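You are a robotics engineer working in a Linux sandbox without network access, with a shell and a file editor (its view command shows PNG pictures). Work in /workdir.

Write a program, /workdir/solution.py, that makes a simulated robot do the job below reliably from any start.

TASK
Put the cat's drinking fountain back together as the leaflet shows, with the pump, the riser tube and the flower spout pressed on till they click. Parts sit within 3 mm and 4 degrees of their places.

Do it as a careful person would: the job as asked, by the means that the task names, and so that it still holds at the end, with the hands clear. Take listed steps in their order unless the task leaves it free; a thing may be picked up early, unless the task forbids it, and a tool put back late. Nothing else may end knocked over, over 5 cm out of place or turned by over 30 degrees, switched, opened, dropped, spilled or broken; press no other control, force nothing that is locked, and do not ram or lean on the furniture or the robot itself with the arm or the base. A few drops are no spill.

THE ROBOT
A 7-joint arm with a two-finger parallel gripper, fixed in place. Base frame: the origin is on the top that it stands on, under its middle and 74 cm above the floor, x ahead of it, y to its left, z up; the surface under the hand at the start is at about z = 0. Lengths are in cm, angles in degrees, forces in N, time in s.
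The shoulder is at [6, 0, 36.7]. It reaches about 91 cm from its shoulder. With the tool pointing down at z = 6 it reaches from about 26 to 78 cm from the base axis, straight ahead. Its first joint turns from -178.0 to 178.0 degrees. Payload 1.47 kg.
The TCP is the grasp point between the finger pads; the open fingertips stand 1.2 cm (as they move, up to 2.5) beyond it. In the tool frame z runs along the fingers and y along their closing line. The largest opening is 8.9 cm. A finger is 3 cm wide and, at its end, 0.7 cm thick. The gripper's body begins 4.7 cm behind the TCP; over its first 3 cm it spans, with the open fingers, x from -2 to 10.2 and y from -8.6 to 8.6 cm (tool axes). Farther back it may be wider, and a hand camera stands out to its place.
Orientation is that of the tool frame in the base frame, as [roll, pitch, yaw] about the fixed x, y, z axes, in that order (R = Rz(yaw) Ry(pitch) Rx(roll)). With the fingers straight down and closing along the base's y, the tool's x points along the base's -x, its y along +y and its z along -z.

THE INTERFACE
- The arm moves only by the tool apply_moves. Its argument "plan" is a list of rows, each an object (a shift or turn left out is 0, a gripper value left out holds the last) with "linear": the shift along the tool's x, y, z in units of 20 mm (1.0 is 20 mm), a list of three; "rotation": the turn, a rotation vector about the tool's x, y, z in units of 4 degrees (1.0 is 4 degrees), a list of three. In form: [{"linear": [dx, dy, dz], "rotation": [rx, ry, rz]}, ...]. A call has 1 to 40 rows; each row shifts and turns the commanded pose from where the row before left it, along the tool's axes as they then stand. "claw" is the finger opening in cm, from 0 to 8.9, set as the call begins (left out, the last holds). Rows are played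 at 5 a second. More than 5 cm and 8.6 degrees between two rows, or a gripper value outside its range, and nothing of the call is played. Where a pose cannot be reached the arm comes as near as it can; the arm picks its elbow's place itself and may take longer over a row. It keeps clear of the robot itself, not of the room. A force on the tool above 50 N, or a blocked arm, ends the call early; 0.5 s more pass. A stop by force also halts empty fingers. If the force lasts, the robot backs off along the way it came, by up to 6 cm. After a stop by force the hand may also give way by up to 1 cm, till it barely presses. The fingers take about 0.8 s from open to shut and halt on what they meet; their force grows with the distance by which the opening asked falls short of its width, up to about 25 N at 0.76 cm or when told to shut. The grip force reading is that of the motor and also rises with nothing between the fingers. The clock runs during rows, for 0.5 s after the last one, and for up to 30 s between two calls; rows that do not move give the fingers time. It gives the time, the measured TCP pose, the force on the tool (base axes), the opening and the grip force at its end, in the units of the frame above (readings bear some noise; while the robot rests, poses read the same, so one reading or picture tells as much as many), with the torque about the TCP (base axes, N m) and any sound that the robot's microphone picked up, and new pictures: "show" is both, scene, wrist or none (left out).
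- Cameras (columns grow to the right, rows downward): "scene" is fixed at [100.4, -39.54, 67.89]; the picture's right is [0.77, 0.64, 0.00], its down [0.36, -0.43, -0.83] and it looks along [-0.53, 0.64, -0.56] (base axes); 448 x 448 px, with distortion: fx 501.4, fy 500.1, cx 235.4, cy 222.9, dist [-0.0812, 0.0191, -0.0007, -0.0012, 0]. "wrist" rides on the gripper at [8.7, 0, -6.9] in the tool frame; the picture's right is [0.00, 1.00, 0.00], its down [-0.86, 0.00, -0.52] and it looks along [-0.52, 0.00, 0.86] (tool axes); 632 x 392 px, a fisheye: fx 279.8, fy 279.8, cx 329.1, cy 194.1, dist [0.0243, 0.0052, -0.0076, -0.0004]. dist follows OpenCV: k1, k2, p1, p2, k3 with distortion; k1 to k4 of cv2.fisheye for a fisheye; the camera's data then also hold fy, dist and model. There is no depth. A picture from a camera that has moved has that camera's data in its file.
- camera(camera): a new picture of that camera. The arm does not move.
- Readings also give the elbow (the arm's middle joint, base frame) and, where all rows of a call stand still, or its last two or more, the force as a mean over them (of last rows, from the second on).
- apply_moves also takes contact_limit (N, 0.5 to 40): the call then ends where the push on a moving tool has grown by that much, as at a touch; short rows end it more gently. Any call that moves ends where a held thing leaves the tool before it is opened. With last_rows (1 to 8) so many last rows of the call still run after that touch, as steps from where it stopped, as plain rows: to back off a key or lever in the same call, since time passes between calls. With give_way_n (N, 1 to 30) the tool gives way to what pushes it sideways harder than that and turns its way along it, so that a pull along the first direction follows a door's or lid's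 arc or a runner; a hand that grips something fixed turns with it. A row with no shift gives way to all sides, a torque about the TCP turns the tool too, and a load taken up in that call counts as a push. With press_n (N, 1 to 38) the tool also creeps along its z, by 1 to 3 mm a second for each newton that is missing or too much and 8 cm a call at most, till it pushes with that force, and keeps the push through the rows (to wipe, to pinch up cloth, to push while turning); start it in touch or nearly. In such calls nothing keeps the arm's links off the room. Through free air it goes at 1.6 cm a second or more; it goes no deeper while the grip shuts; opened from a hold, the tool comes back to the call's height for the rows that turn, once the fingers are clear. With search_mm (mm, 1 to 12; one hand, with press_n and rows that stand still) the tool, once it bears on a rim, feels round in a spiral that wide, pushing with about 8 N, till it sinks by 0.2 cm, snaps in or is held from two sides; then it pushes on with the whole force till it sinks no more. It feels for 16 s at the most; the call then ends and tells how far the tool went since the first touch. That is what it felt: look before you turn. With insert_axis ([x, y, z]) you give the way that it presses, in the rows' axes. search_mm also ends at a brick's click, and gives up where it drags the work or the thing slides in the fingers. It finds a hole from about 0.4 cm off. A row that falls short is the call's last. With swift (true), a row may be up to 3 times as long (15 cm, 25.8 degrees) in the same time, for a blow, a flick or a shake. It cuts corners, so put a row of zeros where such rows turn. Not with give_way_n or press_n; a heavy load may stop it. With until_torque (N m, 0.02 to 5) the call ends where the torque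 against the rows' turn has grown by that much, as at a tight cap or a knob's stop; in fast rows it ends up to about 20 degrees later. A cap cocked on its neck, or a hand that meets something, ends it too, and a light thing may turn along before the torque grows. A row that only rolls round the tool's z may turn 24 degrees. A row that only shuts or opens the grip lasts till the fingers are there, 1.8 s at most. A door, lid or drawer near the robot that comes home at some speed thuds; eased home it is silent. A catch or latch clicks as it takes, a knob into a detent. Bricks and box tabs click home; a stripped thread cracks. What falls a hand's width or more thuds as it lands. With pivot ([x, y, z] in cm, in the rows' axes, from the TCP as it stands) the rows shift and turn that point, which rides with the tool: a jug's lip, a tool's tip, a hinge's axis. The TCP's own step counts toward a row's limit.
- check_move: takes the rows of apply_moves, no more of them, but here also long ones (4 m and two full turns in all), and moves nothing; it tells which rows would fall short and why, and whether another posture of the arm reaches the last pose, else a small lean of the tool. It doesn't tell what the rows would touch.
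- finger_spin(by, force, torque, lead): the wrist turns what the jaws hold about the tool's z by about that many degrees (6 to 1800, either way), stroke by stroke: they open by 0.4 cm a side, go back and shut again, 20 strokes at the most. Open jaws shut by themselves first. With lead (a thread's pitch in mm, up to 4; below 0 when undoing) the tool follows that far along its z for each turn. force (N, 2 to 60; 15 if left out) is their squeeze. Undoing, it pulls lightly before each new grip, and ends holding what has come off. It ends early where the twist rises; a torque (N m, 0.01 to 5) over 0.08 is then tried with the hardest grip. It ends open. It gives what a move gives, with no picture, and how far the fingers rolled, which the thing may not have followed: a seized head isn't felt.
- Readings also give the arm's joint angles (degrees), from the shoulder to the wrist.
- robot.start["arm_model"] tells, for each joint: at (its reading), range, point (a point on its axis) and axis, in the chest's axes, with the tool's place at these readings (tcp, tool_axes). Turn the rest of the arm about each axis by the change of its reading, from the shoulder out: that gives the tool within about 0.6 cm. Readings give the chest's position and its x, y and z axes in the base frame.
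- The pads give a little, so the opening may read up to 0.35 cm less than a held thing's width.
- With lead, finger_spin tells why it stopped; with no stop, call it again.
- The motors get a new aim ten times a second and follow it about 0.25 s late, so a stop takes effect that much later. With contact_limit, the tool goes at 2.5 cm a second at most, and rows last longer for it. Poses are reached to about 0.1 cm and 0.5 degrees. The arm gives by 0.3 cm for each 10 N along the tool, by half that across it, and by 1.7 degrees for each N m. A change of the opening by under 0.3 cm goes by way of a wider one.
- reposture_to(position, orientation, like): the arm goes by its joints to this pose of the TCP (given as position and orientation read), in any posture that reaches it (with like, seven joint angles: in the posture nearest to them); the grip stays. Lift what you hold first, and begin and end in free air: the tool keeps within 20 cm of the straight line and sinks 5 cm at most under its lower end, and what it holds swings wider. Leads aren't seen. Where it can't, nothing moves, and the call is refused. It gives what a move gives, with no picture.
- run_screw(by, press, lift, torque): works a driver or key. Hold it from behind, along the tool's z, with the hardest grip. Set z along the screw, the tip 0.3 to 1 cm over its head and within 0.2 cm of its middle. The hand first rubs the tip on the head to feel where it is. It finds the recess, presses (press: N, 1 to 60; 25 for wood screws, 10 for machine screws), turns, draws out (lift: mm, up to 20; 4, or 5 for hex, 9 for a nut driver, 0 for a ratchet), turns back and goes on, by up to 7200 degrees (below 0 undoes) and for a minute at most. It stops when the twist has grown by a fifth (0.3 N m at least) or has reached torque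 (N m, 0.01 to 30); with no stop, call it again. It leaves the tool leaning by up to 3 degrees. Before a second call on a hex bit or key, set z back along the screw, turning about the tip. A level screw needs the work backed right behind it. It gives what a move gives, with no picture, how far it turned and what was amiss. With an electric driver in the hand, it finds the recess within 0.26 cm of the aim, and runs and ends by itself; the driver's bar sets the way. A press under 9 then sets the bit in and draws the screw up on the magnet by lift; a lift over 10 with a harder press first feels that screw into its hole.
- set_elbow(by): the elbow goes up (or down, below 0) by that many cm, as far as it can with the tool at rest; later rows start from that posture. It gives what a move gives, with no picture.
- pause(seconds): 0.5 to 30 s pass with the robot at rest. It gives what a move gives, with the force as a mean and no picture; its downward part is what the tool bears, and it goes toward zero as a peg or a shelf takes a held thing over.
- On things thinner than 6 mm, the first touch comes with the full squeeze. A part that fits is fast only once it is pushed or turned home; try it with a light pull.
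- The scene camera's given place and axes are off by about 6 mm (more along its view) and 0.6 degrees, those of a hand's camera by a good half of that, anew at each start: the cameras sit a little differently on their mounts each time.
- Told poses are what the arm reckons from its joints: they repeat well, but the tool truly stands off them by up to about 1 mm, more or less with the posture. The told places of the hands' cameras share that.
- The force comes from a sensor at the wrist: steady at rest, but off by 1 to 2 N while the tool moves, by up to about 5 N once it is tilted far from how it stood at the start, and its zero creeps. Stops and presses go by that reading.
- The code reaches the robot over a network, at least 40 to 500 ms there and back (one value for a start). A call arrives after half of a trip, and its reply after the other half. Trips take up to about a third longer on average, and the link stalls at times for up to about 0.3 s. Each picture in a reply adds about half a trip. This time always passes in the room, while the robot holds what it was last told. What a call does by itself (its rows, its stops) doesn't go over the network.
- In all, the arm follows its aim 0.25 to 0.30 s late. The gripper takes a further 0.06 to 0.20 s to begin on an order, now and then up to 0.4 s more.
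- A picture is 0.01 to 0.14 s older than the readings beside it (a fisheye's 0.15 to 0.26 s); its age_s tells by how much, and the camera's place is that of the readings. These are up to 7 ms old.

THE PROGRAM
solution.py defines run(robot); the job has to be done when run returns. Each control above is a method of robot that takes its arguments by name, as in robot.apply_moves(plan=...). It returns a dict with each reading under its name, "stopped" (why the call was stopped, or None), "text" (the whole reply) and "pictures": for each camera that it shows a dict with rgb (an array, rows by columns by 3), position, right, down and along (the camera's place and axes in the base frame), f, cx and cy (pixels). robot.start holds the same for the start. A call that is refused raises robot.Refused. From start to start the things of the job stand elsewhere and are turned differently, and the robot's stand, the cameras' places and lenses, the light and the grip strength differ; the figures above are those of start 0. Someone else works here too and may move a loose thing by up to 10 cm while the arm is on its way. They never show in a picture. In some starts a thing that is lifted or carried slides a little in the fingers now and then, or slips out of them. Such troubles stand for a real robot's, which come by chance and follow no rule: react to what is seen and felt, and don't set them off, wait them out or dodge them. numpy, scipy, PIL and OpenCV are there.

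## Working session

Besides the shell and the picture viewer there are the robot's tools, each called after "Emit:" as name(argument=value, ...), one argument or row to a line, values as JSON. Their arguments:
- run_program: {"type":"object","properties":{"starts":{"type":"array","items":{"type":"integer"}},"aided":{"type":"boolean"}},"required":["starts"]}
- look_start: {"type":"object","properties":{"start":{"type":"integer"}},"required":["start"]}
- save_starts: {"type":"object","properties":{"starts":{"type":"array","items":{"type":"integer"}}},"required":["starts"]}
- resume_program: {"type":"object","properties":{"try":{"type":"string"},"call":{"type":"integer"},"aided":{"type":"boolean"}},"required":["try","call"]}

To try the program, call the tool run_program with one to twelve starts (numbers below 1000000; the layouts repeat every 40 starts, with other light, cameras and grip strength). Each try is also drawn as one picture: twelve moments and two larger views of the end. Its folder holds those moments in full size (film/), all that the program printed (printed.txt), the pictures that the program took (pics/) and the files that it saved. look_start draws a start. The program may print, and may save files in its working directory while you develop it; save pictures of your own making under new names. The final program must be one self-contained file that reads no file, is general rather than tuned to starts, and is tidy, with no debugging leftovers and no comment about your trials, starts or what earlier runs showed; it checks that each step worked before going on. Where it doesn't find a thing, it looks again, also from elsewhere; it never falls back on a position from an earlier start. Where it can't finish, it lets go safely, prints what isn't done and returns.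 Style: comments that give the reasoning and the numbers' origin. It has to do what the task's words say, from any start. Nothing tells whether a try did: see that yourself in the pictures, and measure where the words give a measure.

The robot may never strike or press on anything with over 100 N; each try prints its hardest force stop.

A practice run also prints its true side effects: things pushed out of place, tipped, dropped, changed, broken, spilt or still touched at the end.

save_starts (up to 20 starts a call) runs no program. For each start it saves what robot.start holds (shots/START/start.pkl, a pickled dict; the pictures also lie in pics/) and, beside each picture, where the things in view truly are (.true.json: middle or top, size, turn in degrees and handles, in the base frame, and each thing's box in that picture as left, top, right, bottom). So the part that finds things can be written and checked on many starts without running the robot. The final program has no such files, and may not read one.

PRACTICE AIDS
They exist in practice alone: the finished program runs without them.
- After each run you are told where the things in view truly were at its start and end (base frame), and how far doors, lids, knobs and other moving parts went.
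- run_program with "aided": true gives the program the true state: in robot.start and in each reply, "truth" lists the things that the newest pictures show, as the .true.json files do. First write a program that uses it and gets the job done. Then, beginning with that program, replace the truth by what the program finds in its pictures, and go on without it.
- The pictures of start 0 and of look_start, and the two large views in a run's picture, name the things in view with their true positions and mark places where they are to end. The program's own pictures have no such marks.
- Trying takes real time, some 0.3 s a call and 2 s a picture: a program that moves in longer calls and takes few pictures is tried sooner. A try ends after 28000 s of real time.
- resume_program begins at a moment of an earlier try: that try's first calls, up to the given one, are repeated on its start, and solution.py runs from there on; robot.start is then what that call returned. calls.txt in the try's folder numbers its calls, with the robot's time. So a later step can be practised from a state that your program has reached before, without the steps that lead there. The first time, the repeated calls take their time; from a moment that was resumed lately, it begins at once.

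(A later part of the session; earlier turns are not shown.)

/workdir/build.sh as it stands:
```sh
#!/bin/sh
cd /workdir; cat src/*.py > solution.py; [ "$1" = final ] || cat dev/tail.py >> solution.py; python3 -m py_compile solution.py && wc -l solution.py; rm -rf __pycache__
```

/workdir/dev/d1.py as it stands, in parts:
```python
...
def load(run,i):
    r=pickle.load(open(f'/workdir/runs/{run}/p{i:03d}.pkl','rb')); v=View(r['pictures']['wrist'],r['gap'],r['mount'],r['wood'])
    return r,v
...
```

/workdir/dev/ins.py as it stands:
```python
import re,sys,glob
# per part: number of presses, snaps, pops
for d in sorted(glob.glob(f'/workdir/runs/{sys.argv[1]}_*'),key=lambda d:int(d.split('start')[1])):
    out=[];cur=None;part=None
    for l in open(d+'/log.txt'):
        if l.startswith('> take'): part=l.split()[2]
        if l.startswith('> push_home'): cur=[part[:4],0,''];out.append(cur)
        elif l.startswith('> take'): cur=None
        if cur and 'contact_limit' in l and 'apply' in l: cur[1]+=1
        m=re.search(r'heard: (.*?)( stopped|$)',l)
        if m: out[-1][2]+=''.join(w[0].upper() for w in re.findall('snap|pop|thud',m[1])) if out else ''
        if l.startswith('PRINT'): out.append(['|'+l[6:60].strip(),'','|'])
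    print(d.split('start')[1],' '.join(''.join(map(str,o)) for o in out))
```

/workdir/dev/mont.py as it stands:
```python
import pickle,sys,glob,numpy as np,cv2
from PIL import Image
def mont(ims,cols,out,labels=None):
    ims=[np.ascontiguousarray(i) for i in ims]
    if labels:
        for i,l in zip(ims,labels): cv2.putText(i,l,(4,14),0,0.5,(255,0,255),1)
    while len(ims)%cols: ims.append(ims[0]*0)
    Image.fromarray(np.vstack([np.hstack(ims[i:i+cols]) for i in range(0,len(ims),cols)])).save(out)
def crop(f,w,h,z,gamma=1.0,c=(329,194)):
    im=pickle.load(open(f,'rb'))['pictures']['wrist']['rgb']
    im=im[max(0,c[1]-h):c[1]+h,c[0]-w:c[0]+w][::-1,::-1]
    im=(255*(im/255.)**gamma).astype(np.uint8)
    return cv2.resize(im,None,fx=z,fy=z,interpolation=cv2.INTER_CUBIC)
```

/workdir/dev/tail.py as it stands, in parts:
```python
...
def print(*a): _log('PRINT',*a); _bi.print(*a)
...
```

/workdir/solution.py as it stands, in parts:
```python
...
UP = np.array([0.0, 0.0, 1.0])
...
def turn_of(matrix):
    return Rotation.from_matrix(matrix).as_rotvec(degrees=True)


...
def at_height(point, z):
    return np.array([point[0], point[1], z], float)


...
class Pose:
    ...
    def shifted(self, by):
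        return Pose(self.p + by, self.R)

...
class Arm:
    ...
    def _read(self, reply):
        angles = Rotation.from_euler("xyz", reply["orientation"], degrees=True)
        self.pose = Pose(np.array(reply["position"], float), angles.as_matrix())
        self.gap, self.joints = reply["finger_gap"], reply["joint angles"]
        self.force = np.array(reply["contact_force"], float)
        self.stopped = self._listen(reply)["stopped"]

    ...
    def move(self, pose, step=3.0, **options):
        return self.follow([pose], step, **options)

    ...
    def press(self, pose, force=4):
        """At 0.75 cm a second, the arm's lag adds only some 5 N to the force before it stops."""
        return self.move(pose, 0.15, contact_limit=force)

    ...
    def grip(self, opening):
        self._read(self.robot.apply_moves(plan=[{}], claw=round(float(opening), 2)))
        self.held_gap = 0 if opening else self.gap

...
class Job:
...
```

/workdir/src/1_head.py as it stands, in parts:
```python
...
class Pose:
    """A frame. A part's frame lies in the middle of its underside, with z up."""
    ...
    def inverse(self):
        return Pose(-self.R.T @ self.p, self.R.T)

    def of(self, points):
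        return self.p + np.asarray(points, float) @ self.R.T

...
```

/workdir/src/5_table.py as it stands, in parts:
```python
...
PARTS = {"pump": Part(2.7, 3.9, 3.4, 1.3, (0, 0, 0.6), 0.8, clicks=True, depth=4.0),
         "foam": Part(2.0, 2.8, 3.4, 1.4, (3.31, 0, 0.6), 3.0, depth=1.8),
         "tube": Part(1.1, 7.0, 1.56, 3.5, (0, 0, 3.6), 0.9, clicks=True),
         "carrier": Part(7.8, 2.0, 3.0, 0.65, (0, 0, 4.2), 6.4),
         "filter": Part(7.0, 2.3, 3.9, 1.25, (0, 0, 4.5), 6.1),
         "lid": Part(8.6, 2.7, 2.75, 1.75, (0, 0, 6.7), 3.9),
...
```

```bash
cd /workdir && ./lg 017 19 "install carrier" 60; 
```

```text
> install carrier
> take carrier
> choose_grasp carrier
 #91 check every row is in reach
 grasp spin -125 pitch 20 r 30.6 cost 11.3 3.0 False
 #92 apply 1 {'claw': 5.0} t 165.8 [28.02, -39.67, 17.08] F [0.0, 0.1, -0.3] T [-0.02, 0.01, 0.0] gap 4.96
 #93 apply 19 t 170.5 [33.69, -8.58, 11.96] F [0.0, 0.2, 0.2] T [-0.06, 0.01, -0.03] gap 4.96
 fit carrier 1 sup 0.99 at [36.74 -6.32 0.] moved [0.69 0.02 0.] [0. 0. 0.14] err [0.14 -0.02 0.] yaw 1.5 tilt 0.0/0 p33
 #95 apply 15 {'cl': 4} t 174.8 [35.93, -7.08, 6.17] F [-0.1, 0.3, 0.4] T [-0.07, -0.02, -0.01] gap 4.96
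 fit carrier 1 sup 0.09 at [37.09 -6.41 0.] moved [0.35 -0.09 0.] [0. 0. -0.15] err [-2.71 -8.41 0.] yaw 0.3 tilt 0.0/0 p34
> spot carrier
 locate carrier sup 0.99 at [39.64 1.97 0.] from [39.49 1.72 0.] err [-0.16 -0.03 -0.] yaw 1.6 tilt 0.0/0
PRINT the carrier was moved
> back_off
 #97 apply 6 t 177.4 [34.4, -8.47, 11.81] F [0.2, 0.4, -0.2] T [-0.07, 0.01, -0.04] gap 4.96
> take carrier
> choose_grasp carrier
 #98 check would fall short: row 4, 5, 6, 7 (row 4: the arm would meet the robot's body; short by 0.8 cm and 16.0 degrees; no clear posture reaches the last pose from here; it does with the tool turned by [7.0, 2.0, 13.0
 #99 check would fall short: row 4, 5, 6 (row 4: the arm would meet the robot's body; short by 0.9 cm and 10.0 degrees; another posture of the arm reaches the last pose)
 #100 check would fall short: row 5, 6, 7, 8 (row 5: the arm would meet the robot's body; short by 1.0 cm and 27.0 degrees; another posture of the arm reaches the last pose)
 #101 check would fall short: row 5, 6, 7 (row 5: the arm would meet the robot's body; short by 2.2 cm and 32.0 degrees; no clear posture reaches the last pose from here; it does with the tool turned by [-7.0, 0.0, -13.0
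 #102 check would fall short: row 5, 6, 7 (row 5: the arm would meet the robot's body; short by 0.7 cm and 33.0 degrees; another posture of the arm reaches the last pose)
 #103 check every row is in reach
 grasp spin -36 pitch 60 r 32.4 cost 19.1 3.0 False
 #104 apply 1 {'claw': 5.0} t 180.8 [34.4, -8.46, 11.81] F [0.1, 0.1, -0.2] T [-0.04, 0.02, -0.02] gap 4.96
 #105 apply 24 t 186.8 [32.53, -1.2, 33.86] F [0.6, -0.4, -0.3] T [0.03, 0.08, -0.01] gap 4.96
 #106 apply 40 {'cl': 4} t 191.4 [32.19, 4.4, 33.81] F [3.5, -0.7, -0.8] T [-0.08, 0.3, -0.22] gap 4.96 STOP14
PRINT the arm stopped on its way: STOP14
> back_off
 #107 apply 6 t 193.4 [29.44, 7.68, 38.05] F [3.5, -0.8, -1.1] T [-0.09, 0.26, -0.21] gap 4.96
> take carrier
> choose_grasp carrier
 #108 check would fall short: row 2, 3, 4, 5 (row 2: joint 4 at its end (1 is at the shoulder); short by 2.3 cm and 3.0 degrees; no clear posture reaches the last pose from here; it does with the tool turned by [7.0, 2.0
 #109 check would fall short: row 2, 3, 4 (row 2: the arm would meet the robot's body; short by 1.4 cm and 2.0 degrees; another posture of the arm reaches the last pose)
 #110 check would fall short: row 3, 4, 5, 6 (row 3: joint 4 at its end (1 is at the shoulder); short by 2.6 cm and 19.0 degrees; another posture of the arm reaches the last pose)
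 #111 check would fall short: row 3, 4, 5 (row 3: joint 4 at its end (1 is at the shoulder); short by 2.1 cm and 19.0 degrees; no clear posture reaches the last pose from here; it does with the tool turned by [-8.0, 0.0,
 #112 check would fall short: row 2, 3, 4, 5, 6 (row 2: joint 4 at its end (1 is at the shoulder); short by 2.8 cm and 3.0 degrees; another posture of the arm reaches the last pose)
 #113 check every row is in reach
 grasp spin -36 pitch 60 r 32.4 cost 19.1 3.0 False
 #114 apply 1 {'claw': 5.0} t 196.7 [29.44, 7.68, 38.04] F [3.3, -1.0, -0.9] T [-0.05, 0.26, -0.18] gap 4.96
 #115 apply 16 t 201.7 [31.67, 6.81, 7.65] F [4.3, -1.1, -1.1] T [-0.11, 0.19, -0.17] gap 4.96
 #116 set_e 0 {'by': 30} t 202.9 [31.67, 6.81, 7.65] F [4.3, -1.2, -0.8] T [-0.08, 0.21, -0.15] gap 4.96 out of reach, approached as far as the arm can: row 1
 fit carrier 1 sup 1.00 at [39.75 2.02 0.] moved [0.11 0.05 0.] [0. 0. -0.57] err [-0.05 0.02 -0.] yaw 1.1 tilt 0.0/0 p35
 #118 apply 15 {'cl': 4} t 207.3 [36.21, 4.1, 4.62] F [4.2, -1.1, -1.0] T [-0.1, 0.19, -0.17] gap 4.96
 fit carrier 1 sup 0.99 at [39.78 2.01 0.] moved [0.03 -0.01 0.] [0. 0. -0.17] err [-0.02 0.01 0.] yaw 0.9 tilt 0.0/0 p36
 #120 apply 8 {'cl': 4} t 210.4 [38.42, 2.81, 3.24] F [4.3, -1.0, -0.9] T [-0.11, 0.2, -0.17] gap 4.96
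 fit carrier 1 sup 0.90 at [39.76 2. 0.] moved [-0.02 -0.01 0.] [0. 0. -0.1] err [-0.04 -0. -0.] yaw 0.8 tilt 0.0/0 p37
 #122 apply 1 {'claw': 0.0} t 212.6 [38.41, 2.81, 3.25] F [4.6, -0.7, -0.1] T [-0.14, 0.22, -0.18] gap 3.01
 #123 apply 5 t 214.4 [38.38, 2.82, 6.13] F [4.5, -1.2, -1.5] T [-0.09, 0.22, -0.18] gap 3.01
 hold carrier [0.99, 1.0, 0.99, 0.38] moved [-0.01 0.07 0.05] [-0.46 -0.15 -0.84] err [0.02 -0.09 -0.06] yaw 0.8 tilt 0.8/0 p38
> set_aside
 #125 apply 29 {'cl': 4} t 230.1 [37.38, 3.75, 6.23] F [4.2, -1.2, -1.4] T [-0.07, 0.19, -0.02] gap 3.01 out of reach, approached as far as the arm can: row 5 (row 5: the arm would meet the robot's body; short by 0.
PRINT the arm stopped on its way: None
> back_off
 #126 apply 21 {'cl': 4} t 235.2 [37.33, 3.73, 15.23] F [4.2, -1.1, -1.4] T [-0.06, 0.21, -0.03] gap 3.01
> set_aside
 #127 apply 40 {'cl': 4} t 247.7 [36.82, 4.23, 15.17] F [4.1, -0.8, -1.5] T [-0.07, 0.19, 0.01] gap 3.01 out of reach, approached as far as the arm can: row 3 (row 3: joint 2, 4 at its end (1 is at the shoulder); sh
 #128 apply 4 {'cl': 4} t 249.5 [36.85, 4.25, 14.28] F [4.3, -0.9, -1.3] T [-0.06, 0.2, 0.03] gap 3.01
PRINT the arm stopped on its way: None
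> back_off
```

```bash
cd /workdir && ./lg 017 25 "install filter" 60; ./lg 017 27 "install filter" 45
```

```text
> install filter
> take filter
> choose_grasp filter
 #146 check every row is in reach
 grasp spin -1 pitch 0 r 26.6 cost 0.0 3.9 True
 #147 apply 1 {'claw': 5.9} t 254.9 [53.98, -21.47, 16.98] F [0.3, 0.2, -0.2] T [-0.02, 0.04, 0.01] gap 5.92
 #148 apply 25 t 260.5 [13.45, -25.71, 12.68] F [0.2, 0.3, 0.0] T [-0.04, 0.03, 0.01] gap 5.92
 #149 set_e 0 {'by': 30} t 261.6 [13.44, -25.72, 12.69] F [0.0, 0.2, 0.0] T [-0.02, 0.0, 0.01] gap 5.92 out of reach, approached as far as the arm can: row 1
 fit filter 1 sup 1.00 at [13.27 -25.62 0.] moved [-0.14 -0.08 0.] [0. 0. -0.02] err [-0.03 0.08 -0.05] yaw 0.1 tilt 0.0/0 p51
 #151 apply 15 {'cl': 4} t 265.4 [13.25, -25.66, 6.28] F [0.0, 0.1, 0.2] T [0.0, -0.01, 0.01] gap 5.92
 fit filter 1 sup 0.99 at [13.27 -25.6 0.] moved [0. 0.03 0.] [0. 0. 0.02] err [-0.03 0.1 -0.05] yaw 0.1 tilt 0.0/0 p52
 #153 apply 8 {'cl': 4} t 267.8 [13.29, -25.55, 3.6] F [-0.2, 0.4, 0.1] T [-0.05, -0.02, 0.01] gap 5.92
 fit filter 1 sup 0.97 at [13.27 -25.64 0.] moved [-0. -0.04 0.] [0. 0. -0.13] err [-0.03 0.06 -0.05] yaw -0.0 tilt 0.0/0 p53
 #155 apply 1 {'claw': 0.0} t 269.6 [13.29, -25.55, 3.62] F [-0.2, 0.8, 1.7] T [-0.02, -0.04, 0.02] gap 3.91
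 #156 apply 5 t 271.3 [13.24, -25.56, 6.61] F [0.2, 0.2, -0.4] T [-0.02, 0.03, 0.0] gap 3.91
 hold filter [0.93, 0.93, 0.39, 0.19] moved [-0.01 -0.03 0.03] [-0.04 -0.31 0.44] err [-0.01 0.08 0.01] yaw -0.2 tilt 0.3/0 p54
> put_in
 #158 apply 27 t 273.3 [13.3, -25.53, 15.1] F [0.1, -0.7, 1.4] T [0.04, 0.02, 0.0] gap 0.0 stopped in row 5: the held thing left the tool; the commanded pose is now the measured one
PRINT the part slipped out of the fingers
> back_off
 #159 apply 1 {'claw': 2.0} t 274.5 [13.21, -25.43, 15.11] F [0.2, 0.0, 0.0] T [0.0, 0.02, 0.01] gap 2.01
 #160 apply 6 t 276.3 [13.29, -25.43, 21.05] F [0.0, 0.3, -0.2] T [-0.03, 0.0, 0.0] gap 2.01
> find_part filter
 #161 apply 1 {'claw': 8.9} t 277.9 [13.28, -25.43, 21.04] F [0.1, 0.3, -0.1] T [-0.04, 0.01, 0.01] gap 8.87
> rise
 #162 apply 8 t 280.2 [13.27, -25.43, 36.96] F [0.1, -0.1, -0.2] T [0.02, 0.02, 0.01] gap 8.87
Traceback (most recent call last):
 File "solution.py", line 1266, in run
 try: _run(_Robot(robot))
 ~~~~^^^^^^^^^^^^^^^
 File "solution.py", line 1193, in run
 job.install(name)
 ~~~~~~~~~~~^^^^^^
 File "solution.py", line 1241, in g
 _log('>',n,*[x for x in a if isinstance(x,str)]); r=f(s,*a,**k)
 ~^^^^^^^^^^
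 File "solution.py", line 1177, in install
 self.find_part(name)
 ~~~~~~~~~~~~~~^^^^^^
 File "solution.py", line 1241, in g
 _log('>',n,*[x for x in a if isinstance(x,str)]); r=f(s,*a,**k)
 ~^^^^^^^^^^
 File "solution.py", line 945, in find_part
 for point, views in self.overviews([self.arm.aim.p, self.things["basin"].p]):
 ~~~~~~~~~~~~~~^^^^^^^^^^^^^^^^^^^^^^^^^^^^^^^^^^^^^^^^^^
 File "solution.py", line 918, in overviews
 self.rise(point, -135)
 ~~~~~~~~~^^^^^^^^^^^^^
 File "solution.py", line 1241, in g
 _log('>',n,*[x for x in a if isinstance(x,str)]); r=f(s,*a,**k)
 ~^^^^^^^^^^
 File "solution.py", line 896, in rise
 self.arm.reposture(Pose(at_height(point, HIGH), tool_axes(azimuth(point) + spin)))
 ~~~~~~~~~~~~~~~~~~^^^^^^^^^^^^^^^^^^^^^^^^^^^^^^^^^^^^^^^^^^^^^^^^^^^^^^^^^^^^^^^^
 File "solution.py", line 676, in reposture
 self._read(self.robot.reposture_to(position=tool.p.tolist(), orientation=angles.tolist(),
 ~~~~~~~~~~~~~~~~~~~~~~~^^^^^^^^^^^^^^^^^^^^^^^^^^^^^^^^^^^^^^^^^^^^^^^^^^^^^^^
 File "solution.py", line 1210, in g
> install filter
> take filter
> choose_grasp filter
 #122 check every row is in reach
 grasp spin -6 pitch 0 r 23.0 cost 0.1 3.9 True
 #123 apply 1 {'claw': 5.9} t 226.1 [34.92, -35.34, 17.03] F [0.4, 0.4, 0.1] T [-0.05, 0.05, -0.01] gap 5.92
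 #124 apply 19 t 231.3 [6.19, -22.98, 12.73] F [0.0, 0.2, 0.4] T [-0.03, -0.01, 0.0] gap 5.92
 #125 set_e 0 {'by': 30} t 232.7 [6.2, -22.96, 12.71] F [-0.1, 0.1, -0.2] T [0.0, -0.01, 0.0] gap 5.92 out of reach, approached as far as the arm can: row 1
 fit filter 1 sup 1.00 at [6.1 -22.91 0.] moved [-0.14 0.07 0.] [0. 0. -0.02] err [-0. -0.01 -0.05] yaw -0.2 tilt 0.0/0 p43
 #127 apply 15 {'cl': 4} t 236.8 [6.06, -22.97, 6.22] F [0.0, 0.3, 0.1] T [-0.03, -0.01, 0.0] gap 5.92
 fit filter 1 sup 0.08 at [5.94 -22.85 0.] moved [-0.15 0.06 0.] [0. 0. 0.76] err [-4.36 -8.65 -0.05] yaw 0.6 tilt 0.0/0 p44
> spot filter
 locate filter sup 0.70 at [10.31 -14.2 0.] from [10.17 -14.34 0.] err [0.01 0. -0.05] yaw -0.0 tilt 0.0/0
PRINT the filter was moved
> back_off
 #129 apply 6 t 240.7 [6.13, -22.94, 12.25] F [0.1, -0.2, -0.2] T [0.04, 0.01, -0.01] gap 5.92
> take filter
> choose_grasp filter
 #130 check every row is in reach
 grasp spin -21 pitch 30 r 15.1 cost 14.5 3.9 False
 #131 apply 1 {'claw': 5.9} t 242.0 [6.12, -22.95, 12.25] F [0.3, -0.1, -0.4] T [0.03, 0.04, 0.0] gap 5.92
 #132 apply 10 t 244.8 [9.89, -19.04, 11.87] F [0.0, -0.2, 0.0] T [0.04, 0.0, 0.01] gap 5.92
 #133 set_e 0 {'by': 30} t 246.3 [9.88, -19.02, 11.88] F [0.1, -0.1, -0.1] T [0.03, 0.0, 0.02] gap 5.92 out of reach, approached as far as the arm can: row 1
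 fit filter 1 sup 0.80 at [10.35 -14.11 0.] moved [0.03 0.08 0.] [0. 0. 0.09] err [0.05 0.09 -0.05] yaw 0.0 tilt 0.0/0 p45
> spot filter
 locate filter sup 0.80 at [10.35 -14.11 0.] from [10.31 -14.4 0.] err [0.05 0.09 -0.05] yaw 0.0 tilt 0.0/0
 #135 apply 15 {'cl': 4} t 250.5 [10.21, -15.64, 6.3] F [0.1, 0.2, 0.1] T [-0.03, 0.0, 0.01] gap 5.92
 fit filter 1 sup 0.78 at [10.32 -14.1 0.] moved [-0.03 0.01 0.] [0. 0. 0.22] err [0.02 0.1 -0.05] yaw 0.3 tilt 0.0/0 p46
> spot filter
 locate filter sup 0.77 at [10.32 -14.11 0.] from [10.27 -14.4 0.] err [0.02 0.09 -0.05] yaw 0.3 tilt 0.0/0
 #137 apply 8 {'cl': 4} t 253.3 [10.24, -14.35, 4.13] F [-0.1, 0.1, 0.3] T [-0.02, -0.02, 0.01] gap 5.92
 fit filter 1 sup 0.76 at [10.31 -14.17 0.] moved [-0.01 -0.06 0.] [0. 0. 0.48] err [0.01 0.03 -0.05] yaw 0.7 tilt 0.0/0 p47
> spot filter
 locate filter sup 0.71 at [10.32 -14.13 0.] from [10.19 -14.48 0.] err [0.02 0.07 -0.05] yaw 0.5 tilt 0.0/0
 #139 apply 1 {'claw': 0.0} t 255.6 [10.24, -14.35, 4.14] F [-0.8, 0.2, 1.3] T [-0.09, -0.13, -0.05] gap 3.8
 #140 apply 5 t 256.8 [10.27, -14.42, 5.75] F [0.3, -0.1, 0.0] T [-0.01, 0.03, 0.04] gap 3.8 out of reach, approached as far as the arm can: row 2 (row 2: the arm would meet the robot's body; short by 0.
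 hold filter [0.83, 0.36, 0.11, 0.09] moved [-0.01 0.03 -0.07] [-0.15 -0.67 0.16] err [-0.04 -0.04 0.02] yaw 0.4 tilt 0.8/0 p48
> set_aside
 #142 apply 38 {'cl': 4} t 258.7 [10.29, -14.43, 5.86] F [0.4, 0.1, -0.7] T [0.02, 0.04, 0.04] gap 3.8 out of reach, approached as far as the arm can: row 1 (row 1: the arm would meet the robot's body; short by 0.
PRINT the arm stopped on its way: None
> back_off
 #143 apply 23 {'cl': 4} t 259.6 [10.3, -14.43, 5.85] F [0.1, -0.2, -0.9] T [0.07, 0.0, 0.02] gap 3.8 out of reach, approached as far as the arm can: row 1 (row 1: the arm would meet the robot's body; short by 0.
> set_aside
 #144 apply 38 {'cl': 4} t 261.2 [10.3, -14.43, 5.85] F [0.3, 0.0, -0.8] T [0.05, 0.03, 0.03] gap 3.8 out of reach, approached as far as the arm can: row 1 (row 1: the arm would meet the robot's body; short by 0.
PRINT the arm stopped on its way: None
```

```bash
cd /workdir && grep -n "left the tool" runs/01[57]_*/log.txt | cut -c1-200; ./lg 017 25 "left the tool" 28 1 | cut -c1-170; python3 dev/ins.py 017
```

```text
runs/015_start0/log.txt:277:  #160 apply 5  t 276.2 [65.82, 22.76, 6.68] F [0.1, -0.5, -0.4] T [0.06, 0.02, 0.0] gap 0.0 J [-6, -4] stopped in row 5: the held thing left the tool; the commanded pose i
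runs/015_start3/log.txt:68:  #36 apply 13  t 71.9 [45.52, 5.51, 13.67] F [0.0, -0.1, -0.2] T [-0.01, -0.02, 0.0] gap 0.0 J [-34, -46] stopped in row 9: the held thing left the tool; the commanded pose
runs/017_start25/log.txt:68:  #32 apply 30  t 58.6 [56.58, -3.11, 13.39] F [0.0, -0.2, -0.3] T [0.0, -0.02, -0.01] gap 0.0 J [8, -60] heard: thud stopped in row 10: the held thing left the tool; the c
runs/017_start25/log.txt:283:  #158 apply 27  t 273.3 [13.3, -25.53, 15.1] F [0.1, -0.7, 1.4] T [0.04, 0.02, 0.0] gap 0.0 J [-45, 23] stopped in row 5: the held thing left the tool; the commanded pose
 #32 apply 30 t 58.6 [56.58, -3.11, 13.39] F [0.0, -0.2, -0.3] T [0.0, -0.02, -0.01] gap 0.0 heard: thud stopped in row 10: the held thing left the tool; the commanded po
PRINT the part slipped out of the fingers
> back_off
 #33 apply 1 {'claw': 2.0} t 59.6 [56.56, -3.12, 13.37] F [0.3, 0.2, 0.0] T [-0.03, 0.04, 0.0] gap 2.01
 #34 apply 6 t 61.4 [56.66, -3.21, 19.46] F [0.0, -0.1, 0.0] T [0.02, -0.01, -0.01] gap 2.01
> find_part pump
 #35 apply 1 {'claw': 8.9} t 62.8 [56.66, -3.21, 19.44] F [-0.1, 0.1, 0.0] T [-0.01, -0.03, -0.01] gap 8.87
> rise
 #36 apply 8 t 65.0 [56.65, -3.15, 37.02] F [0.0, 0.2, -0.3] T [-0.04, 0.0, -0.01] gap 8.87
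 #37 repos 0 t 69.7 [56.6, -3.13, 37.03] F [0.0, 0.3, -0.1] T [-0.04, 0.0, 0.0] gap 8.87
> look_round
 #38 apply 4 t 71.1 [56.63, -3.19, 36.96] F [0.0, 0.3, 0.0] T [-0.04, 0.0, 0.0] gap 8.87
 #40 apply 16 t 75.1 [56.58, -3.2, 37.01] F [0.0, 0.2, -0.1] T [-0.02, 0.01, 0.0] gap 8.87 p14
 #42 apply 16 t 79.0 [56.65, -3.19, 36.99] F [0.1, 0.3, 0.0] T [-0.05, 0.01, 0.0] gap 8.87 p15
 #44 apply 16 t 83.0 [56.64, -3.19, 36.97] F [0.0, 0.0, -0.2] T [0.0, -0.01, 0.0] gap 8.87 p16
> spot pump p17
 locate pump sup 0.87 at [57.35 1.17 0.] from [57.42 1.03 0.] err [0.05 0.07 -0.05] yaw -0.5 tilt 0.0/0
> take pump
> choose_grasp pump
 #46 check every row is in reach
 grasp spin 89 pitch 0 r 51.4 cost 0.9 3.4 True
 #47 apply 1 {'claw': 5.4} t 85.0 [56.64, -3.19, 36.97] F [0.0, 0.0, 0.0] T [0.0, -0.01, 0.0] gap 5.36
 #48 apply 17 t 89.0 [57.32, 1.1, 12.79] F [0.0, 0.2, -0.1] T [-0.03, 0.0, 0.01] gap 5.36
 fit pump 1 sup 0.97 at [57.32 1.1 0.] moved [-0.04 -0.07 0.] [0. 0. -0.12] err [0.02 0. -0.05] yaw -0.7 tilt 0.0/0 p18
 #50 apply 12 {'cl': 4} t 92.2 [57.31, 1.14, 7.89] F [0.1, 0.1, 0.0] T [-0.01, 0.0, 0.0] gap 5.36
 fit pump 1 sup 1.00 at [57.37 1.16 0.] moved [0.05 0.06 0.] [0. 0. 0.72] err [0.07 0.06 -0.05] yaw 0.1 tilt 0.0/0 p19
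 #52 apply 11 {'cl': 4} t 95.1 [57.4, 1.17, 3.75] F [0.3, 0.1, 0.1] T [-0.02, 0.05, 0.01] gap 5.36
 fit pump 1 sup 1.00 at [57.37 1.17 0.] moved [0. 0.01 0.] [0. 0. -0.42] err [0.07 0.07 -0.05] yaw -0.4 tilt 0.0/0 p20
14 pump1S foam9 tube1S carr2 filt2 lid1 flow3S
16 pump1S |the foam was moved| foam6 tube1S carr2 filt2 lid1 flow1S
17 pump1S foam3 tube1S carr2 filt14 lid1 |the flower was moved| flow3S
18 pump6S foam6 tube1S carr2 filt2 lid1 |the flower was moved| flow1S
19 pump1S foam3 tube1S |the carrier was moved| |the arm stopped on its way: stopped in row 14: the for| |the arm stopped on its way: None| |the arm stopped on its way: None| |the arm stopped on its way: None| |the arm stopped on its way: None| |the arm stopped on its way: None| |the arm stopped on its way: None| |the arm stopped on its way: None| |Not done: the carrier could not be put in|
20 |the pump was moved| pump3S foam21 |the foam does not go home| foam6 tube1SP carr2 filt2 lid1 flow1S
21 pump1S foam1 tube1S carr2 filt2 lid1 flow1S
23 pump1S foam1 tube1S carr2 filt2 lid1 flow1S
24 pump1S foam3 tube1S carr2 filt2 lid1 flow1STraceback (most recent call last):
  File "/workdir/dev/ins.py", line 11, in <module>
    if m: out[-1][2]+=''.join(w[0].upper() for w in re.findall('snap|pop|thud',m[1])) if out else ''
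          ~~~^^^^
IndexError: list index out of range
```

```bash
cd /workdir && ./lg 017 20 "install foam" 52 | cut -c1-175
```

```text
> install foam
> take foam
> choose_grasp foam
 #57 check every row is in reach
 grasp spin 64 pitch 0 r 42.1 cost 0.6 3.4 True
 #58 apply 1 {'claw': 5.4} t 115.9 [45.75, -27.62, 17.03] F [-0.4, -0.2, 0.1] T [0.03, -0.05, 0.0] gap 5.41
 #59 apply 13 t 119.5 [47.54, -5.43, 12.83] F [-0.5, 0.2, -0.1] T [-0.03, -0.07, -0.01] gap 5.41
 fit foam 1 sup 1.00 at [47.74 -4.99 0.] moved [-0.09 0. 0.] [0. 0. 1.05] err [0.04 0.01 -0.] yaw 0.0 tilt 0.0/0 p21
 #61 apply 15 {'cl': 4} t 124.2 [47.49, -5.58, 6.79] F [-0.6, -0.3, 0.3] T [0.04, -0.08, 0.01] gap 5.41
 fit foam 1 sup 1.00 at [47.72 -5.02 0.] moved [-0.03 -0.03 0.] [0. 0. 0.16] err [0.02 -0.02 0.] yaw 0.2 tilt 0.0/0 p22
 #63 apply 8 {'cl': 4} t 127.4 [47.46, -5.6, 3.84] F [-0.5, -0.1, 0.1] T [0.02, -0.07, 0.0] gap 5.41
 fit foam 1 sup 1.00 at [47.72 -4.98 0.] moved [0. 0.04 0.] [0. 0. -0.62] err [0.02 0.02 -0.] yaw -0.4 tilt 0.0/0 p23
 #65 apply 1 {'claw': 0.0} t 129.8 [47.45, -5.59, 3.84] F [-0.4, -0.2, 0.3] T [0.02, -0.05, 0.0] gap 3.4
 #66 apply 5 t 131.8 [47.38, -5.61, 6.82] F [-0.7, -0.1, 0.0] T [0.01, -0.1, -0.01] gap 3.4
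 hold foam [1.0, 0.34, 0.45, 0.45] moved [-0. 0. -0.05] [0. 0. -0.] err [0.03 -0.05 0.03] yaw 0.2 tilt 0.1/0 p24
> put_in
 #68 apply 15 t 136.6 [41.73, -27.67, 13.47] F [-0.6, -0.2, 0.3] T [0.03, -0.08, 0.0] gap 3.4
 hold foam [0.71, 0.08, 0.1, 0.07] moved [-0. -0. -0.03] [0. -0. 0.] err [-0.01 -0.07 0.01] yaw 0.0 tilt 0.1/0 p25
 fit basin 1 sup 0.86 at [45.7 -27.66 0.] moved [-0.02 -0.01 0.] [0. 0. -0.25] err [-0. 0.04 -0.] yaw -0.4 tilt 0.0/0
 #70 apply 12 {'cl': 4} t 140.7 [41.75, -27.61, 8.51] F [-0.5, 0.1, -0.1] T [-0.01, -0.07, -0.01] gap 3.4
 hold foam [0.86, 0.66, 0.66, 0.56] moved [0. -0. -0.06] [-0. -0. -0.] err [-0.09 -0.01 0.01] yaw 0.5 tilt 0.1/0 p26
> push_home
 #72 apply 6 t 143.5 [41.78, -27.64, 7.67] F [-0.5, -0.2, 0.0] T [0.03, -0.07, -0.01] gap 3.4
 #73 apply 29 {'cl': 4} t 148.4 [41.81, -27.62, 4.98] F [-1.1, -0.2, 0.6] T [0.05, -0.07, 0.01] gap 3.4 STOP20
 hold foam [0.37, 0.0, 0.06, 0.08] moved [0. 0. 0.04] [-0. 0. 0.] err [-0.03 -0.02 0.04] yaw 0.5 tilt 0.2/0 p27
 #75 apply 3 t 150.6 [41.82, -27.62, 5.29] F [-0.6, -0.1, 0.0] T [0.02, -0.1, 0.0] gap 3.4
 #76 apply 3 t 152.2 [41.82, -27.62, 5.28] F [-0.4, -0.1, 0.1] T [0.01, -0.07, 0.0] gap 3.4
 #77 apply 13 {'cl': 4} t 154.1 [41.84, -27.63, 4.99] F [-0.5, 0.2, 0.9] T [0.02, -0.06, 0.01] gap 3.4 STOP5
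 hold foam [0.38, 0.03, 0.04, 0.04] moved [0. -0. -0.03] [0. 0. 0.] err [0. -0.03 0.07] yaw 0.5 tilt 0.2/0 p28
 #79 apply 4 t 156.5 [41.82, -27.64, 5.35] F [-0.4, -0.3, 0.2] T [0.04, -0.06, 0.0] gap 3.4
 #80 apply 3 t 158.0 [41.63, -27.54, 5.23] F [-0.7, 0.1, 0.5] T [0.0, -0.1, -0.01] gap 3.4
 #81 apply 13 {'cl': 4} t 159.8 [41.63, -27.54, 4.99] F [-0.5, -0.4, 0.4] T [0.01, -0.08, 0.0] gap 3.4 STOP4
 hold foam [0.36, 0.04, 0.07, 0.06] moved [-0. -0. 0.02] [0. -0. 0.] err [0. -0.06 0.05] yaw 0.5 tilt 0.4/1 p29
 #83 apply 3 t 161.9 [41.64, -27.51, 5.26] F [-0.5, 0.0, 0.2] T [0.0, -0.08, -0.01] gap 3.4
 #84 apply 3 t 163.5 [41.7, -27.73, 5.26] F [-0.8, -0.2, -0.1] T [0.03, -0.11, 0.0] gap 3.4
 #85 apply 13 {'cl': 4} t 165.3 [41.73, -27.76, 4.91] F [-0.5, -0.2, 0.4] T [0.03, -0.07, 0.0] gap 3.4 STOP4
 hold foam [0.33, 0.07, 0.03, 0.03] moved [0. -0. -0.04] [0. 0. 0.] err [-0.01 -0.06 0.11] yaw 0.0 tilt 0.1/0 p30
 #87 apply 4 t 167.9 [41.7, -27.74, 5.24] F [-0.5, 0.1, 0.1] T [-0.02, -0.06, 0.0] gap 3.4
 #88 apply 3 t 169.4 [41.74, -27.52, 5.22] F [-0.7, -0.3, 0.6] T [0.04, -0.09, 0.0] gap 3.4
 #89 apply 13 {'cl': 4} t 171.3 [41.76, -27.58, 4.93] F [-0.6, 0.0, 0.6] T [-0.02, -0.08, 0.0] gap 3.4 STOP5
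 hold foam [0.37, 0.0, 0.09, 0.06] moved [-0. 0. 0.03] [0. -0. 0.] err [-0.08 0.02 -0.] yaw 0.5 tilt 0.2/0 p31
 #91 apply 3 t 173.7 [41.77, -27.56, 5.17] F [-0.9, 0.0, 0.1] T [0.0, -0.14, 0.0] gap 3.4
 #92 apply 3 t 175.3 [41.6, -27.56, 5.21] F [-0.3, 0.2, 0.2] T [-0.03, -0.04, 0.0] gap 3.4
 #93 apply 12 {'cl': 4} t 177.2 [41.64, -27.61, 4.85] F [0.0, -0.6, -0.6] T [0.0, -0.1, 0.01] gap 3.4 STOP5
 hold foam [0.38, 0.02, 0.09, 0.05] moved [0. -0. -0.03] [-0. -0. -0.] err [0. -0.01 0.05] yaw 0.5 tilt 0.1/0 p32
 #95 apply 4 t 179.7 [41.62, -27.6, 5.23] F [-0.7, 0.0, 0.2] T [0.0, -0.1, -0.01] gap 3.4
 #96 apply 3 t 181.3 [41.76, -27.66, 5.22] F [-0.9, -0.2, -0.1] T [0.04, -0.14, -0.01] gap 3.4
 #97 apply 12 {'cl': 4} t 182.9 [41.77, -27.72, 4.94] F [-1.0, -0.5, 0.7] T [0.06, -0.13, 0.0] gap 3.4 STOP3
 hold foam [0.36, 0.0, 0.01, 0.04] moved [-0. 0. 0.01] [-0. 0. -0.] err [-0.06 -0.03 0.03] yaw 0.5 tilt 0.1/0 p33
 #99 apply 3 t 185.1 [41.75, -27.68, 5.26] F [-0.4, 0.4, 0.5] T [-0.07, -0.06, 0.0] gap 3.4
 #100 apply 3 t 186.6 [41.95, -27.59, 5.26] F [-0.7, 0.2, 0.7] T [-0.03, -0.11, 0.0] gap 3.4
 #101 apply 13 {'cl': 4} t 188.1 [41.94, -27.62, 5.1] F [-0.8, -0.4, 0.8] T [0.04, -0.08, 0.0] gap 3.4 STOP3
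```

```bash
cd /workdir && cat > dev/f1.py <<'E'
exec(open('/workdir/dev/lib.py').read())
import re
name=sys.argv[1]
for run in sys.argv[2:]:
  for d in sorted(glob.glob(f'/workdir/runs/{run}_*'),key=lambda d:int(d.split('start')[1])):
    L=open(d+'/log.txt').read().split('\n'); on=False; cur=None; out=[]; pic=None
    for l in L:
        m=re.search(r'pic (\d+) wrist',l)
        if m: pic=int(m[1])
        if l.startswith('> install'): cur=l.split()[-1]
        if l.startswith('> push_home') and cur==name:
            on=True; r=pickle.load(open(f'{d}/p{pic:03d}.pkl','rb')); B=Pose(*r['things']['basin']); H=Pose(*r['in_hand']); R=r['tool'][1]; out.append('|')
        elif l.startswith('>'): on=False
        elif on and 'contact_limit' in l:
            p=np.array(eval(re.search(r't [\d.]+ (\[.*?\])',l)[1])); q=B.inverse().of((Pose(p,R)@H).p)-PARTS[name].seat
            out.append('(%d,%d,%d)'%tuple(np.round(q*100)))
    print(d.split('/')[-1],*out)
E
python3 dev/f1.py foam 015 017
```

```text
015_start0 | (1,-5,53) (-3,14,63) (-7,-12,62) (11,-4,-2)
015_start1 | (3,-5,-2)
015_start3
017_start14 | (2,9,49) (-11,1,58) (1,-8,51) (5,18,57) (-5,-8,53) (11,5,40) (-8,10,53) (-23,10,70) (16,-11,-8)
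017_start16 | (6,1,59) (9,3,58) (-6,10,54) (-2,-13,47) (6,13,54) (-10,6,-7)
017_start17 | (1,-3,47) (1,-1,52) (-9,8,2)
017_start18 | (0,-2,54) (17,1,71) (-2,3,51) (-5,-6,49) (3,8,62) (-6,-3,2)
017_start19 | (4,-3,64) (9,3,63) (-2,4,11)
017_start20 | (-9,-2,62) (-12,-1,63) (9,-10,63) (-1,12,55) (-4,-6,57) (8,-3,49) (-5,8,58) (-22,-2,74) (13,-11,60) (-9,16,59) (-1,-14,62) (18,19,61) (-25,-12,77) (14,-1,57) (-19,13,68) (14,-17,68) (-4,19,67) (-13,-19,70) (17,15,60) | (4,10,50) (-12,0,66) (1,-2,50) (7,12,49) (-7,-9,60) (10,2,0)
017_start21 | (2,0,0)
017_start23 | (-5,-4,1)
017_start24 | (-2,4,45) (-11,-3,56) (9,-13,-12)
017_start25 | (2,-1,3)
017_start26 | (-4,0,5)
017_start27 | (0,2,-2)
```

```bash
cd /workdir && ./build.sh && cat >> solution.py <<'E'
def _run(robot):
    job=Job(robot); arm=job.arm; top=arm.pose
    for force in (8,12):
        out=[]
        for dx,dy in ((0,0),(.12,0),(-.12,0),(0,.12),(0,-.12),(.12,.12),(-.12,-.12),(.2,0)):
            h=Pose(at_height(top.p+[dx,dy,0],5.6),top.R); arm.move(h,.5); arm.press(Pose(at_height(h.p,3.85),h.R),force)
            out.append('%d'%round(100*(arm.pose.p[2]-4.38))); arm.move(Pose(at_height(arm.aim.p,5.6),h.R),.5)
        t=robot.camera(camera='wrist')
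        _bi.print(force,out,[(x['centre'],x['tilt']) for x in t['truth'] if 'foam' in x['name'] or 'basin' in x['name']],arm.pose.p)
E
sed -n 70,74p runs/017_start20/calls.txt | cut -c1-120
```

```text
1268 solution.py
70 140.7 s apply_moves
71 141.2 s camera
72 143.5 s apply_moves
73 148.4 s apply_moves
74 148.9 s camera
```

Emit:
resume_program(
  try="017_start20",
  call=72,
  aided=true,
)

```text
start 20: the program ran to its end; ended at 241 s after 50 calls; force stops 0; side effects: cf foam is still touched; picture: runs/018_start20/film.png
truly, at the start (base frame, cm): fountain basin middle [45.7, -27.7, 3.6], turned 180.0 degrees; foam block middle [47.7, -5.0, 1.4], turned -122.0 degrees; filter carrier middle [75.5, -33.2, 1.0], turned -153.0 degrees; carbon filter middle [6.5, -34.1, 1.2], turned -167.0 degrees; steel drinking lid middle [24.5, -35.5, 1.4], turned 180.0 degrees; cordless pump middle [39.7, -2.4, 2.0], turned 34.0 degrees; riser tube middle [47.9, -44.5, 3.5], turned 23.0 degrees; flower spout middle [37.9, -43.8, 1.4], turned -23.0 degrees
truly, at the end (base frame, cm): fountain basin middle [45.7, -27.7, 3.6], turned 180.0 degrees; foam block middle [42.7, -27.6, 3.2], turned 180.0 degrees; filter carrier middle [75.5, -33.2, 1.0], turned -153.0 degrees; carbon filter middle [6.5, -34.1, 1.2], turned -167.0 degrees; steel drinking lid middle [24.5, -35.5, 1.4], turned 180.0 degrees; cordless pump middle [45.7, -27.7, 2.6], turned 0.0 degrees; riser tube middle [47.9, -44.5, 3.5], turned 23.0 degrees; flower spout middle [37.9, -43.8, 1.4], turned -23.0 degrees; leaflet middle [49.1, -58.4, 13.3], turned -179.0 degrees
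8 ['57', '74', '-1', '56', '57', '68', '54', '79'] [([45.7, -27.7, 3.6], 0), ([42.7, -27.6, 3.2], 0)] [ 42.01 -27.6    5.55]
12 ['54', '71', '0', '53', '59', '70', '53', '75'] [([45.7, -27.7, 3.6], 0), ([42.7, -27.6, 3.2], 0)] [ 42.   -27.64   5.61]
```

```bash
cd /workdir && ./build.sh && cat >> solution.py <<'E'
def _run(robot):
    job=Job(robot); arm=job.arm; top=arm.pose
    z={"linear":[0,0,.04]}
    for k in (dict(plan=[z]*12,give_way_n=1,contact_limit=10),dict(plan=[{}]*12,give_way_n=1,press_n=6),dict(plan=[{}]*3,search_mm=3,press_n=8)):
        out=[]
        for dx,dy in ((0,0),(.12,0),(0,.12),(-.12,-.12),(.2,.1)):
            h=Pose(at_height(top.p+[dx,dy,0],5.6),top.R); arm.move(h,.5); arm.move(h); arm.press(Pose(at_height(h.p,3.85),h.R),4); a=arm.pose
            try: arm._read(robot.apply_moves(**k))
            except robot.Refused as e: _bi.print(e); break
            arm.aim=arm.pose
            out.append('%d>%d %s %.1f'%(round(100*(a.p[2]-4.38)),round(100*(arm.pose.p[2]-4.38)),(arm.pose.p-a.p)[:2],np.linalg.norm(turn_of(a.R.T@arm.pose.R)))); arm.move(Pose(at_height(arm.aim.p,5.6),arm.aim.R),.5)
        t=robot.camera(camera='wrist')
        _bi.print(out,[(x['centre'],x['tilt']) for x in t['truth'] if 'foam' in x['name'] or 'basin' in x['name']],arm.pose.p)
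E
```

```text
1268 solution.py
```

Emit:
resume_program(
  try="017_start20",
  call=72,
  aided=true,
)

```text
start 20: the program ran to its end; ended at 307 s after 78 calls; force stops 0; side effects: cf foam is still touched; picture: runs/019_start20/film.png
truly, at the start (base frame, cm): fountain basin middle [45.7, -27.7, 3.6], turned 180.0 degrees; foam block middle [47.7, -5.0, 1.4], turned -122.0 degrees; filter carrier middle [75.5, -33.2, 1.0], turned -153.0 degrees; carbon filter middle [6.5, -34.1, 1.2], turned -167.0 degrees; steel drinking lid middle [24.5, -35.5, 1.4], turned 180.0 degrees; cordless pump middle [39.7, -2.4, 2.0], turned 34.0 degrees; riser tube middle [47.9, -44.5, 3.5], turned 23.0 degrees; flower spout middle [37.9, -43.8, 1.4], turned -23.0 degrees
truly, at the end (base frame, cm): fountain basin middle [45.7, -27.6, 3.6], turned 180.0 degrees; foam block middle [42.3, -27.5, 3.2], turned -180.0 degrees; filter carrier middle [75.5, -33.2, 1.0], turned -153.0 degrees; carbon filter middle [6.5, -34.1, 1.2], turned -167.0 degrees; steel drinking lid middle [24.5, -35.5, 1.4], turned 180.0 degrees; cordless pump middle [45.7, -27.6, 2.6], turned -1.0 degrees; riser tube middle [47.9, -44.5, 3.5], turned 23.0 degrees; flower spout middle [37.9, -43.8, 1.4], turned -23.0 degrees; leaflet middle [49.1, -58.4, 13.3], turned -179.0 degrees
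['56>50 [-0.04 -0.02] 0.2', '73>66 [-0.04 -0.01] 0.3', '55>55 [-0.02  0.  ] 0.0', '51>-1 [-0.02  0.  ] 0.1', '75>67 [-0.1  -0.04] 0.3'] [([45.7, -27.7, 3.6], 0), ([42.6, -27.5, 3.3], 0)] [ 41.93 -27.52   5.65]
['60>-1 [-0.17  0.01] 0.5', '68>8 [-0.28 -0.01] 0.6', '55>-3 [-0.12 -0.03] 0.2', '60>11 [-0.06  0.12] 0.5', '70>56 [-0.18  0.02] 0.5'] [([45.7, -27.6, 3.6], 0), ([42.4, -27.5, 3.0], 0)] [ 41.75 -27.5    5.37]
['54>-1 [-0.17  0.04] 0.2', '65>-2 [-0.17  0.06] 0.2', '62>-2 [-0.12  0.  ] 1.0', '61>0 [-0.05  0.1 ] 0.2', '75>-2 [-0.37  0.01] 0.6'] [([45.7, -27.6, 3.6], 0), ([42.3, -27.5, 3.2], 0)] [ 41.61 -27.56   5.57]
```

```bash
cd /workdir && for n in filter carrier pump flower; do python3 dev/f1.py $n 017 | awk 'NF>4' | sed "s/^/$n /"; done; grep -n -B6 -A3 "pop" runs/017_start20/log.txt | cut -c1-190
```

```text
filter 017_start17 | (2,3,131) (14,14,144) (-5,11,128) (6,0,133) (8,17,142) (-4,7,129) (8,3,133) (24,14,162) (-16,9,130) (12,-4,138) (-9,22,147) (1,-17,131) (19,13,151) (-13,-7,-3)
pump 017_start18 | (-4,2,95) (15,3,110) (-2,4,91) (-7,-2,93) (4,7,102) (-12,2,40)
pump 017_start20 | (0,1,45) (-7,-6,50) (8,0,-6)
flower 017_start14 | (0,-6,53) (-6,7,68) (0,-16,-2)
flower 017_start17 | (-4,-6,45) (21,14,76) (-11,-4,-3)
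flower 017_start26 | (1,6,50) (-2,-14,72) (3,11,-1)
326-  #208 pic 64 wrist
327-    hold tube [0.81, 0.81, 0.04, 0.07] moved [-0.  0.  0.] [-0.  0.  0.] err [ 0.03 -0.02  0.12] yaw 0.4 tilt 0.4/1
328-> push_home
329-  #209 apply 6  t 373.2 [45.6, -27.61, 10.61] F [-0.5, -0.2, 0.6] T [0.04, -0.08, -0.01] gap 1.61 J [-23, -15]
330-  #210 apply 14 {'contact_limit': 4} t 376.0 [45.67, -27.66, 9.58] F [0.1, -0.9, 0.0] T [0.0, -0.05, 0.0] gap 1.61 J [-22, -16] heard: snap stopped in row 9: the force on the tool change
331-> release
332:  #211 apply 1 {'claw': 2.51} t 377.6 [45.64, -27.55, 9.69] F [-0.7, 0.2, 0.6] T [-0.04, -0.1, 0.0] gap 2.44 J [-22, -15] heard: pop
333-  #212 apply 7  t 379.9 [45.64, -27.57, 17.06] F [-0.7, 0.0, 0.6] T [0.01, -0.09, -0.01] gap 2.44 J [-28, -10]
334-  #213 pic 65 wrist
335-    fit tube 1 sup 1.00 at [ 45.69 -27.59   3.7 ] moved [-0.04  0.05  0.1 ] [-0.37 -0.12 -0.  ] err [0.08 0.04 0.1 ] yaw 0.3 tilt 0.4/0
```

```bash
cd /workdir && grep -n -o -E "^  #[0-9]+|heard: [a-z, ]*|> install.*" runs/017_start20/log.txt | grep -B1 -E "heard|install" | grep -v "^--" | cut -d: -f2- | tr '\n' ' '; echo; ls runs/017_start20 | grep -v pkl; cat runs/017_start20/printed.txt | tail -5; grep -l "pop" runs/*/log.txt runs/*/printed.txt; python3 - <<'E'
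import pickle,glob
for f in sorted(glob.glob('/workdir/runs/017_start20/p0*.pkl'))[62:]:
    r=pickle.load(open(f,'rb')); print(f[-7:-4],[(t['name'].split()[-1],t['foot_top_z']) for t in r['truth'] if t['name'].split()[-1] in('tube','spout','pump')])
E
```

```text
> install pump   #53 heard: snap stopped in row    #56 > install foam   #193 > install tube   #210 heard: snap stopped in row    #211 heard: pop   #213 > install carrier   #252 > install filter   #274 > install lid   #295 > install flower   #312 heard: snap stopped in row  
calls.txt
film
film.png
log.txt
pics
printed.txt
solution.py
the pump was moved
the foam does not go home
runs/017_start20/log.txt
runs/007_start10/printed.txt
063 [('pump', [0.6, 4.5]), ('tube', [9.6, 16.6]), ('spout', [0.0, 2.7])]
064 [('pump', [0.6, 4.5]), ('tube', [5.6, 12.6]), ('spout', [0.0, 2.7])]
065 [('pump', [0.6, 4.5]), ('tube', [3.6, 10.6]), ('spout', [0.0, 2.7])]
066 [('pump', [0.6, 4.5]), ('tube', [3.6, 10.6]), ('spout', [0.0, 2.7])]
067 [('pump', [0.6, 4.5]), ('tube', [3.6, 10.6]), ('spout', [0.0, 2.7])]
068 [('pump', [0.6, 4.5]), ('tube', [3.6, 10.6]), ('spout', [0.0, 2.7])]
069 [('pump', [0.6, 4.5]), ('tube', [3.6, 10.6]), ('spout', [0.0, 2.7])]
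070 [('pump', [0.6, 4.5]), ('tube', [3.6, 10.6]), ('spout', [0.0, 2.7])]
071 [('pump', [0.6, 4.5]), ('tube', [3.6, 10.6]), ('spout', [0.0, 2.7])]
072 [('pump', [0.6, 4.5]), ('tube', [3.6, 10.6]), ('spout', [0.0, 2.7])]
073 [('pump', [0.6, 4.5]), ('tube', [3.6, 10.6]), ('spout', [0.0, 2.7])]
074 [('pump', [0.6, 4.5]), ('tube', [3.6, 10.6]), ('spout', [0.0, 2.7])]
075 [('pump', [0.6, 4.5]), ('tube', [3.6, 10.6]), ('spout', [0.0, 2.7])]
076 [('pump', [0.6, 4.5]), ('tube', [3.6, 10.6]), ('spout', [0.0, 2.7])]
077 [('pump', [0.6, 4.5]), ('tube', [3.6, 10.6]), ('spout', [0.0, 2.7])]
078 [('pump', [0.6, 4.5]), ('tube', [3.6, 10.6]), ('spout', [0.0, 2.7])]
079 [('pump', [0.6, 4.5]), ('tube', [3.6, 10.6]), ('spout', [0.0, 2.7])]
080 [('pump', [0.6, 4.5]), ('tube', [3.6, 10.6]), ('spout', [0.0, 2.7])]
081 [('pump', [0.6, 4.5]), ('tube', [3.6, 10.6]), ('spout', [0.0, 2.7])]
082 [('pump', [0.6, 4.5]), ('tube', [3.6, 10.6]), ('spout', [0.0, 2.7])]
083 [('pump', [0.6, 4.5]), ('tube', [3.6, 10.6]), ('spout', [0.0, 2.7])]
084 [('pump', [0.6, 4.5]), ('tube', [3.6, 10.6]), ('spout', [0.0, 2.7])]
085 [('pump', [0.6, 4.5]), ('tube', [3.6, 10.6]), ('spout', [0.0, 2.7])]
086 [('pump', [0.6, 4.5]), ('tube', [3.6, 10.6]), ('spout', [0.0, 2.7])]
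087 [('pump', [0.6, 4.5]), ('tube', [3.6, 10.6]), ('spout', [0.0, 2.7])]
088 [('pump', [0.6, 4.5]), ('tube', [3.6, 10.6]), ('spout', [0.0, 2.7])]
089 [('pump', [0.6, 4.5]), ('tube', [3.6, 10.6]), ('spout', [0.0, 2.7])]
090 [('pump', [0.6, 4.5]), ('tube', [3.6, 10.6]), ('spout', [0.0, 2.7])]
091 [('pump', [0.6, 4.5]), ('tube', [3.6, 10.6]), ('spout', [0.0, 2.7])]
092 [('pump', [0.6, 4.5]), ('tube', [3.6, 10.6]), ('spout', [0.0, 2.7])]
093 [('pump', [0.6, 4.5]), ('tube', [3.6, 10.6]), ('spout', [0.0, 2.7])]
094 [('pump', [0.6, 4.5]), ('tube', [3.6, 10.6]), ('spout', [0.0, 2.7])]
095 [('pump', [0.6, 4.5]), ('tube', [3.6, 10.6]), ('spout', [2.9, 5.7])]
096 [('pump', [0.6, 4.5]), ('tube', [3.6, 10.6]), ('spout', [13.1, 15.9])]
097 [('pump', [0.6, 4.5]), ('tube', [3.6, 10.6]), ('spout', [11.7, 14.5])]
098 [('pump', [0.6, 4.5]), ('tube', [3.6, 10.6]), ('spout', [9.8, 12.5])]
```

```bash
cd /workdir && ./build.sh && cat >> solution.py <<'E'
def _run(robot):
    job=Job(robot); arm=job.arm; top=arm.pose
    def say(w): _bi.print(w,arm.clicks,arm.pose.p,arm.force,arm.gap)
    # push on the top with shut fingers
    arm.move(top.shifted(5*UP),1.5); arm.grip(0); arm.held_gap=0
    over=Pose(at_height(top.p,10.6+2.45+.4),top.R); arm.move(over,.5)
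    arm.press(over.shifted(-1*UP),4); say('pushed')
    arm.move(over,.5); say('up'); arm.grip(2.5); arm.move(top,.5); arm.grip(0); say('gripped')
    arm.move(top.shifted(.6*UP),.05,contact_limit=2); say('pulled')
    arm.press(top.shifted(-.6*UP),4); say('pressed')
    arm.grip(2.5); say('open')
    for k in range(6):
        arm.grip(0); say('gripped'); arm.press(arm.aim.shifted(-.6*UP),4); say('pressed'); arm.grip(2.5); say('open')
E
```

```text
1268 solution.py
```

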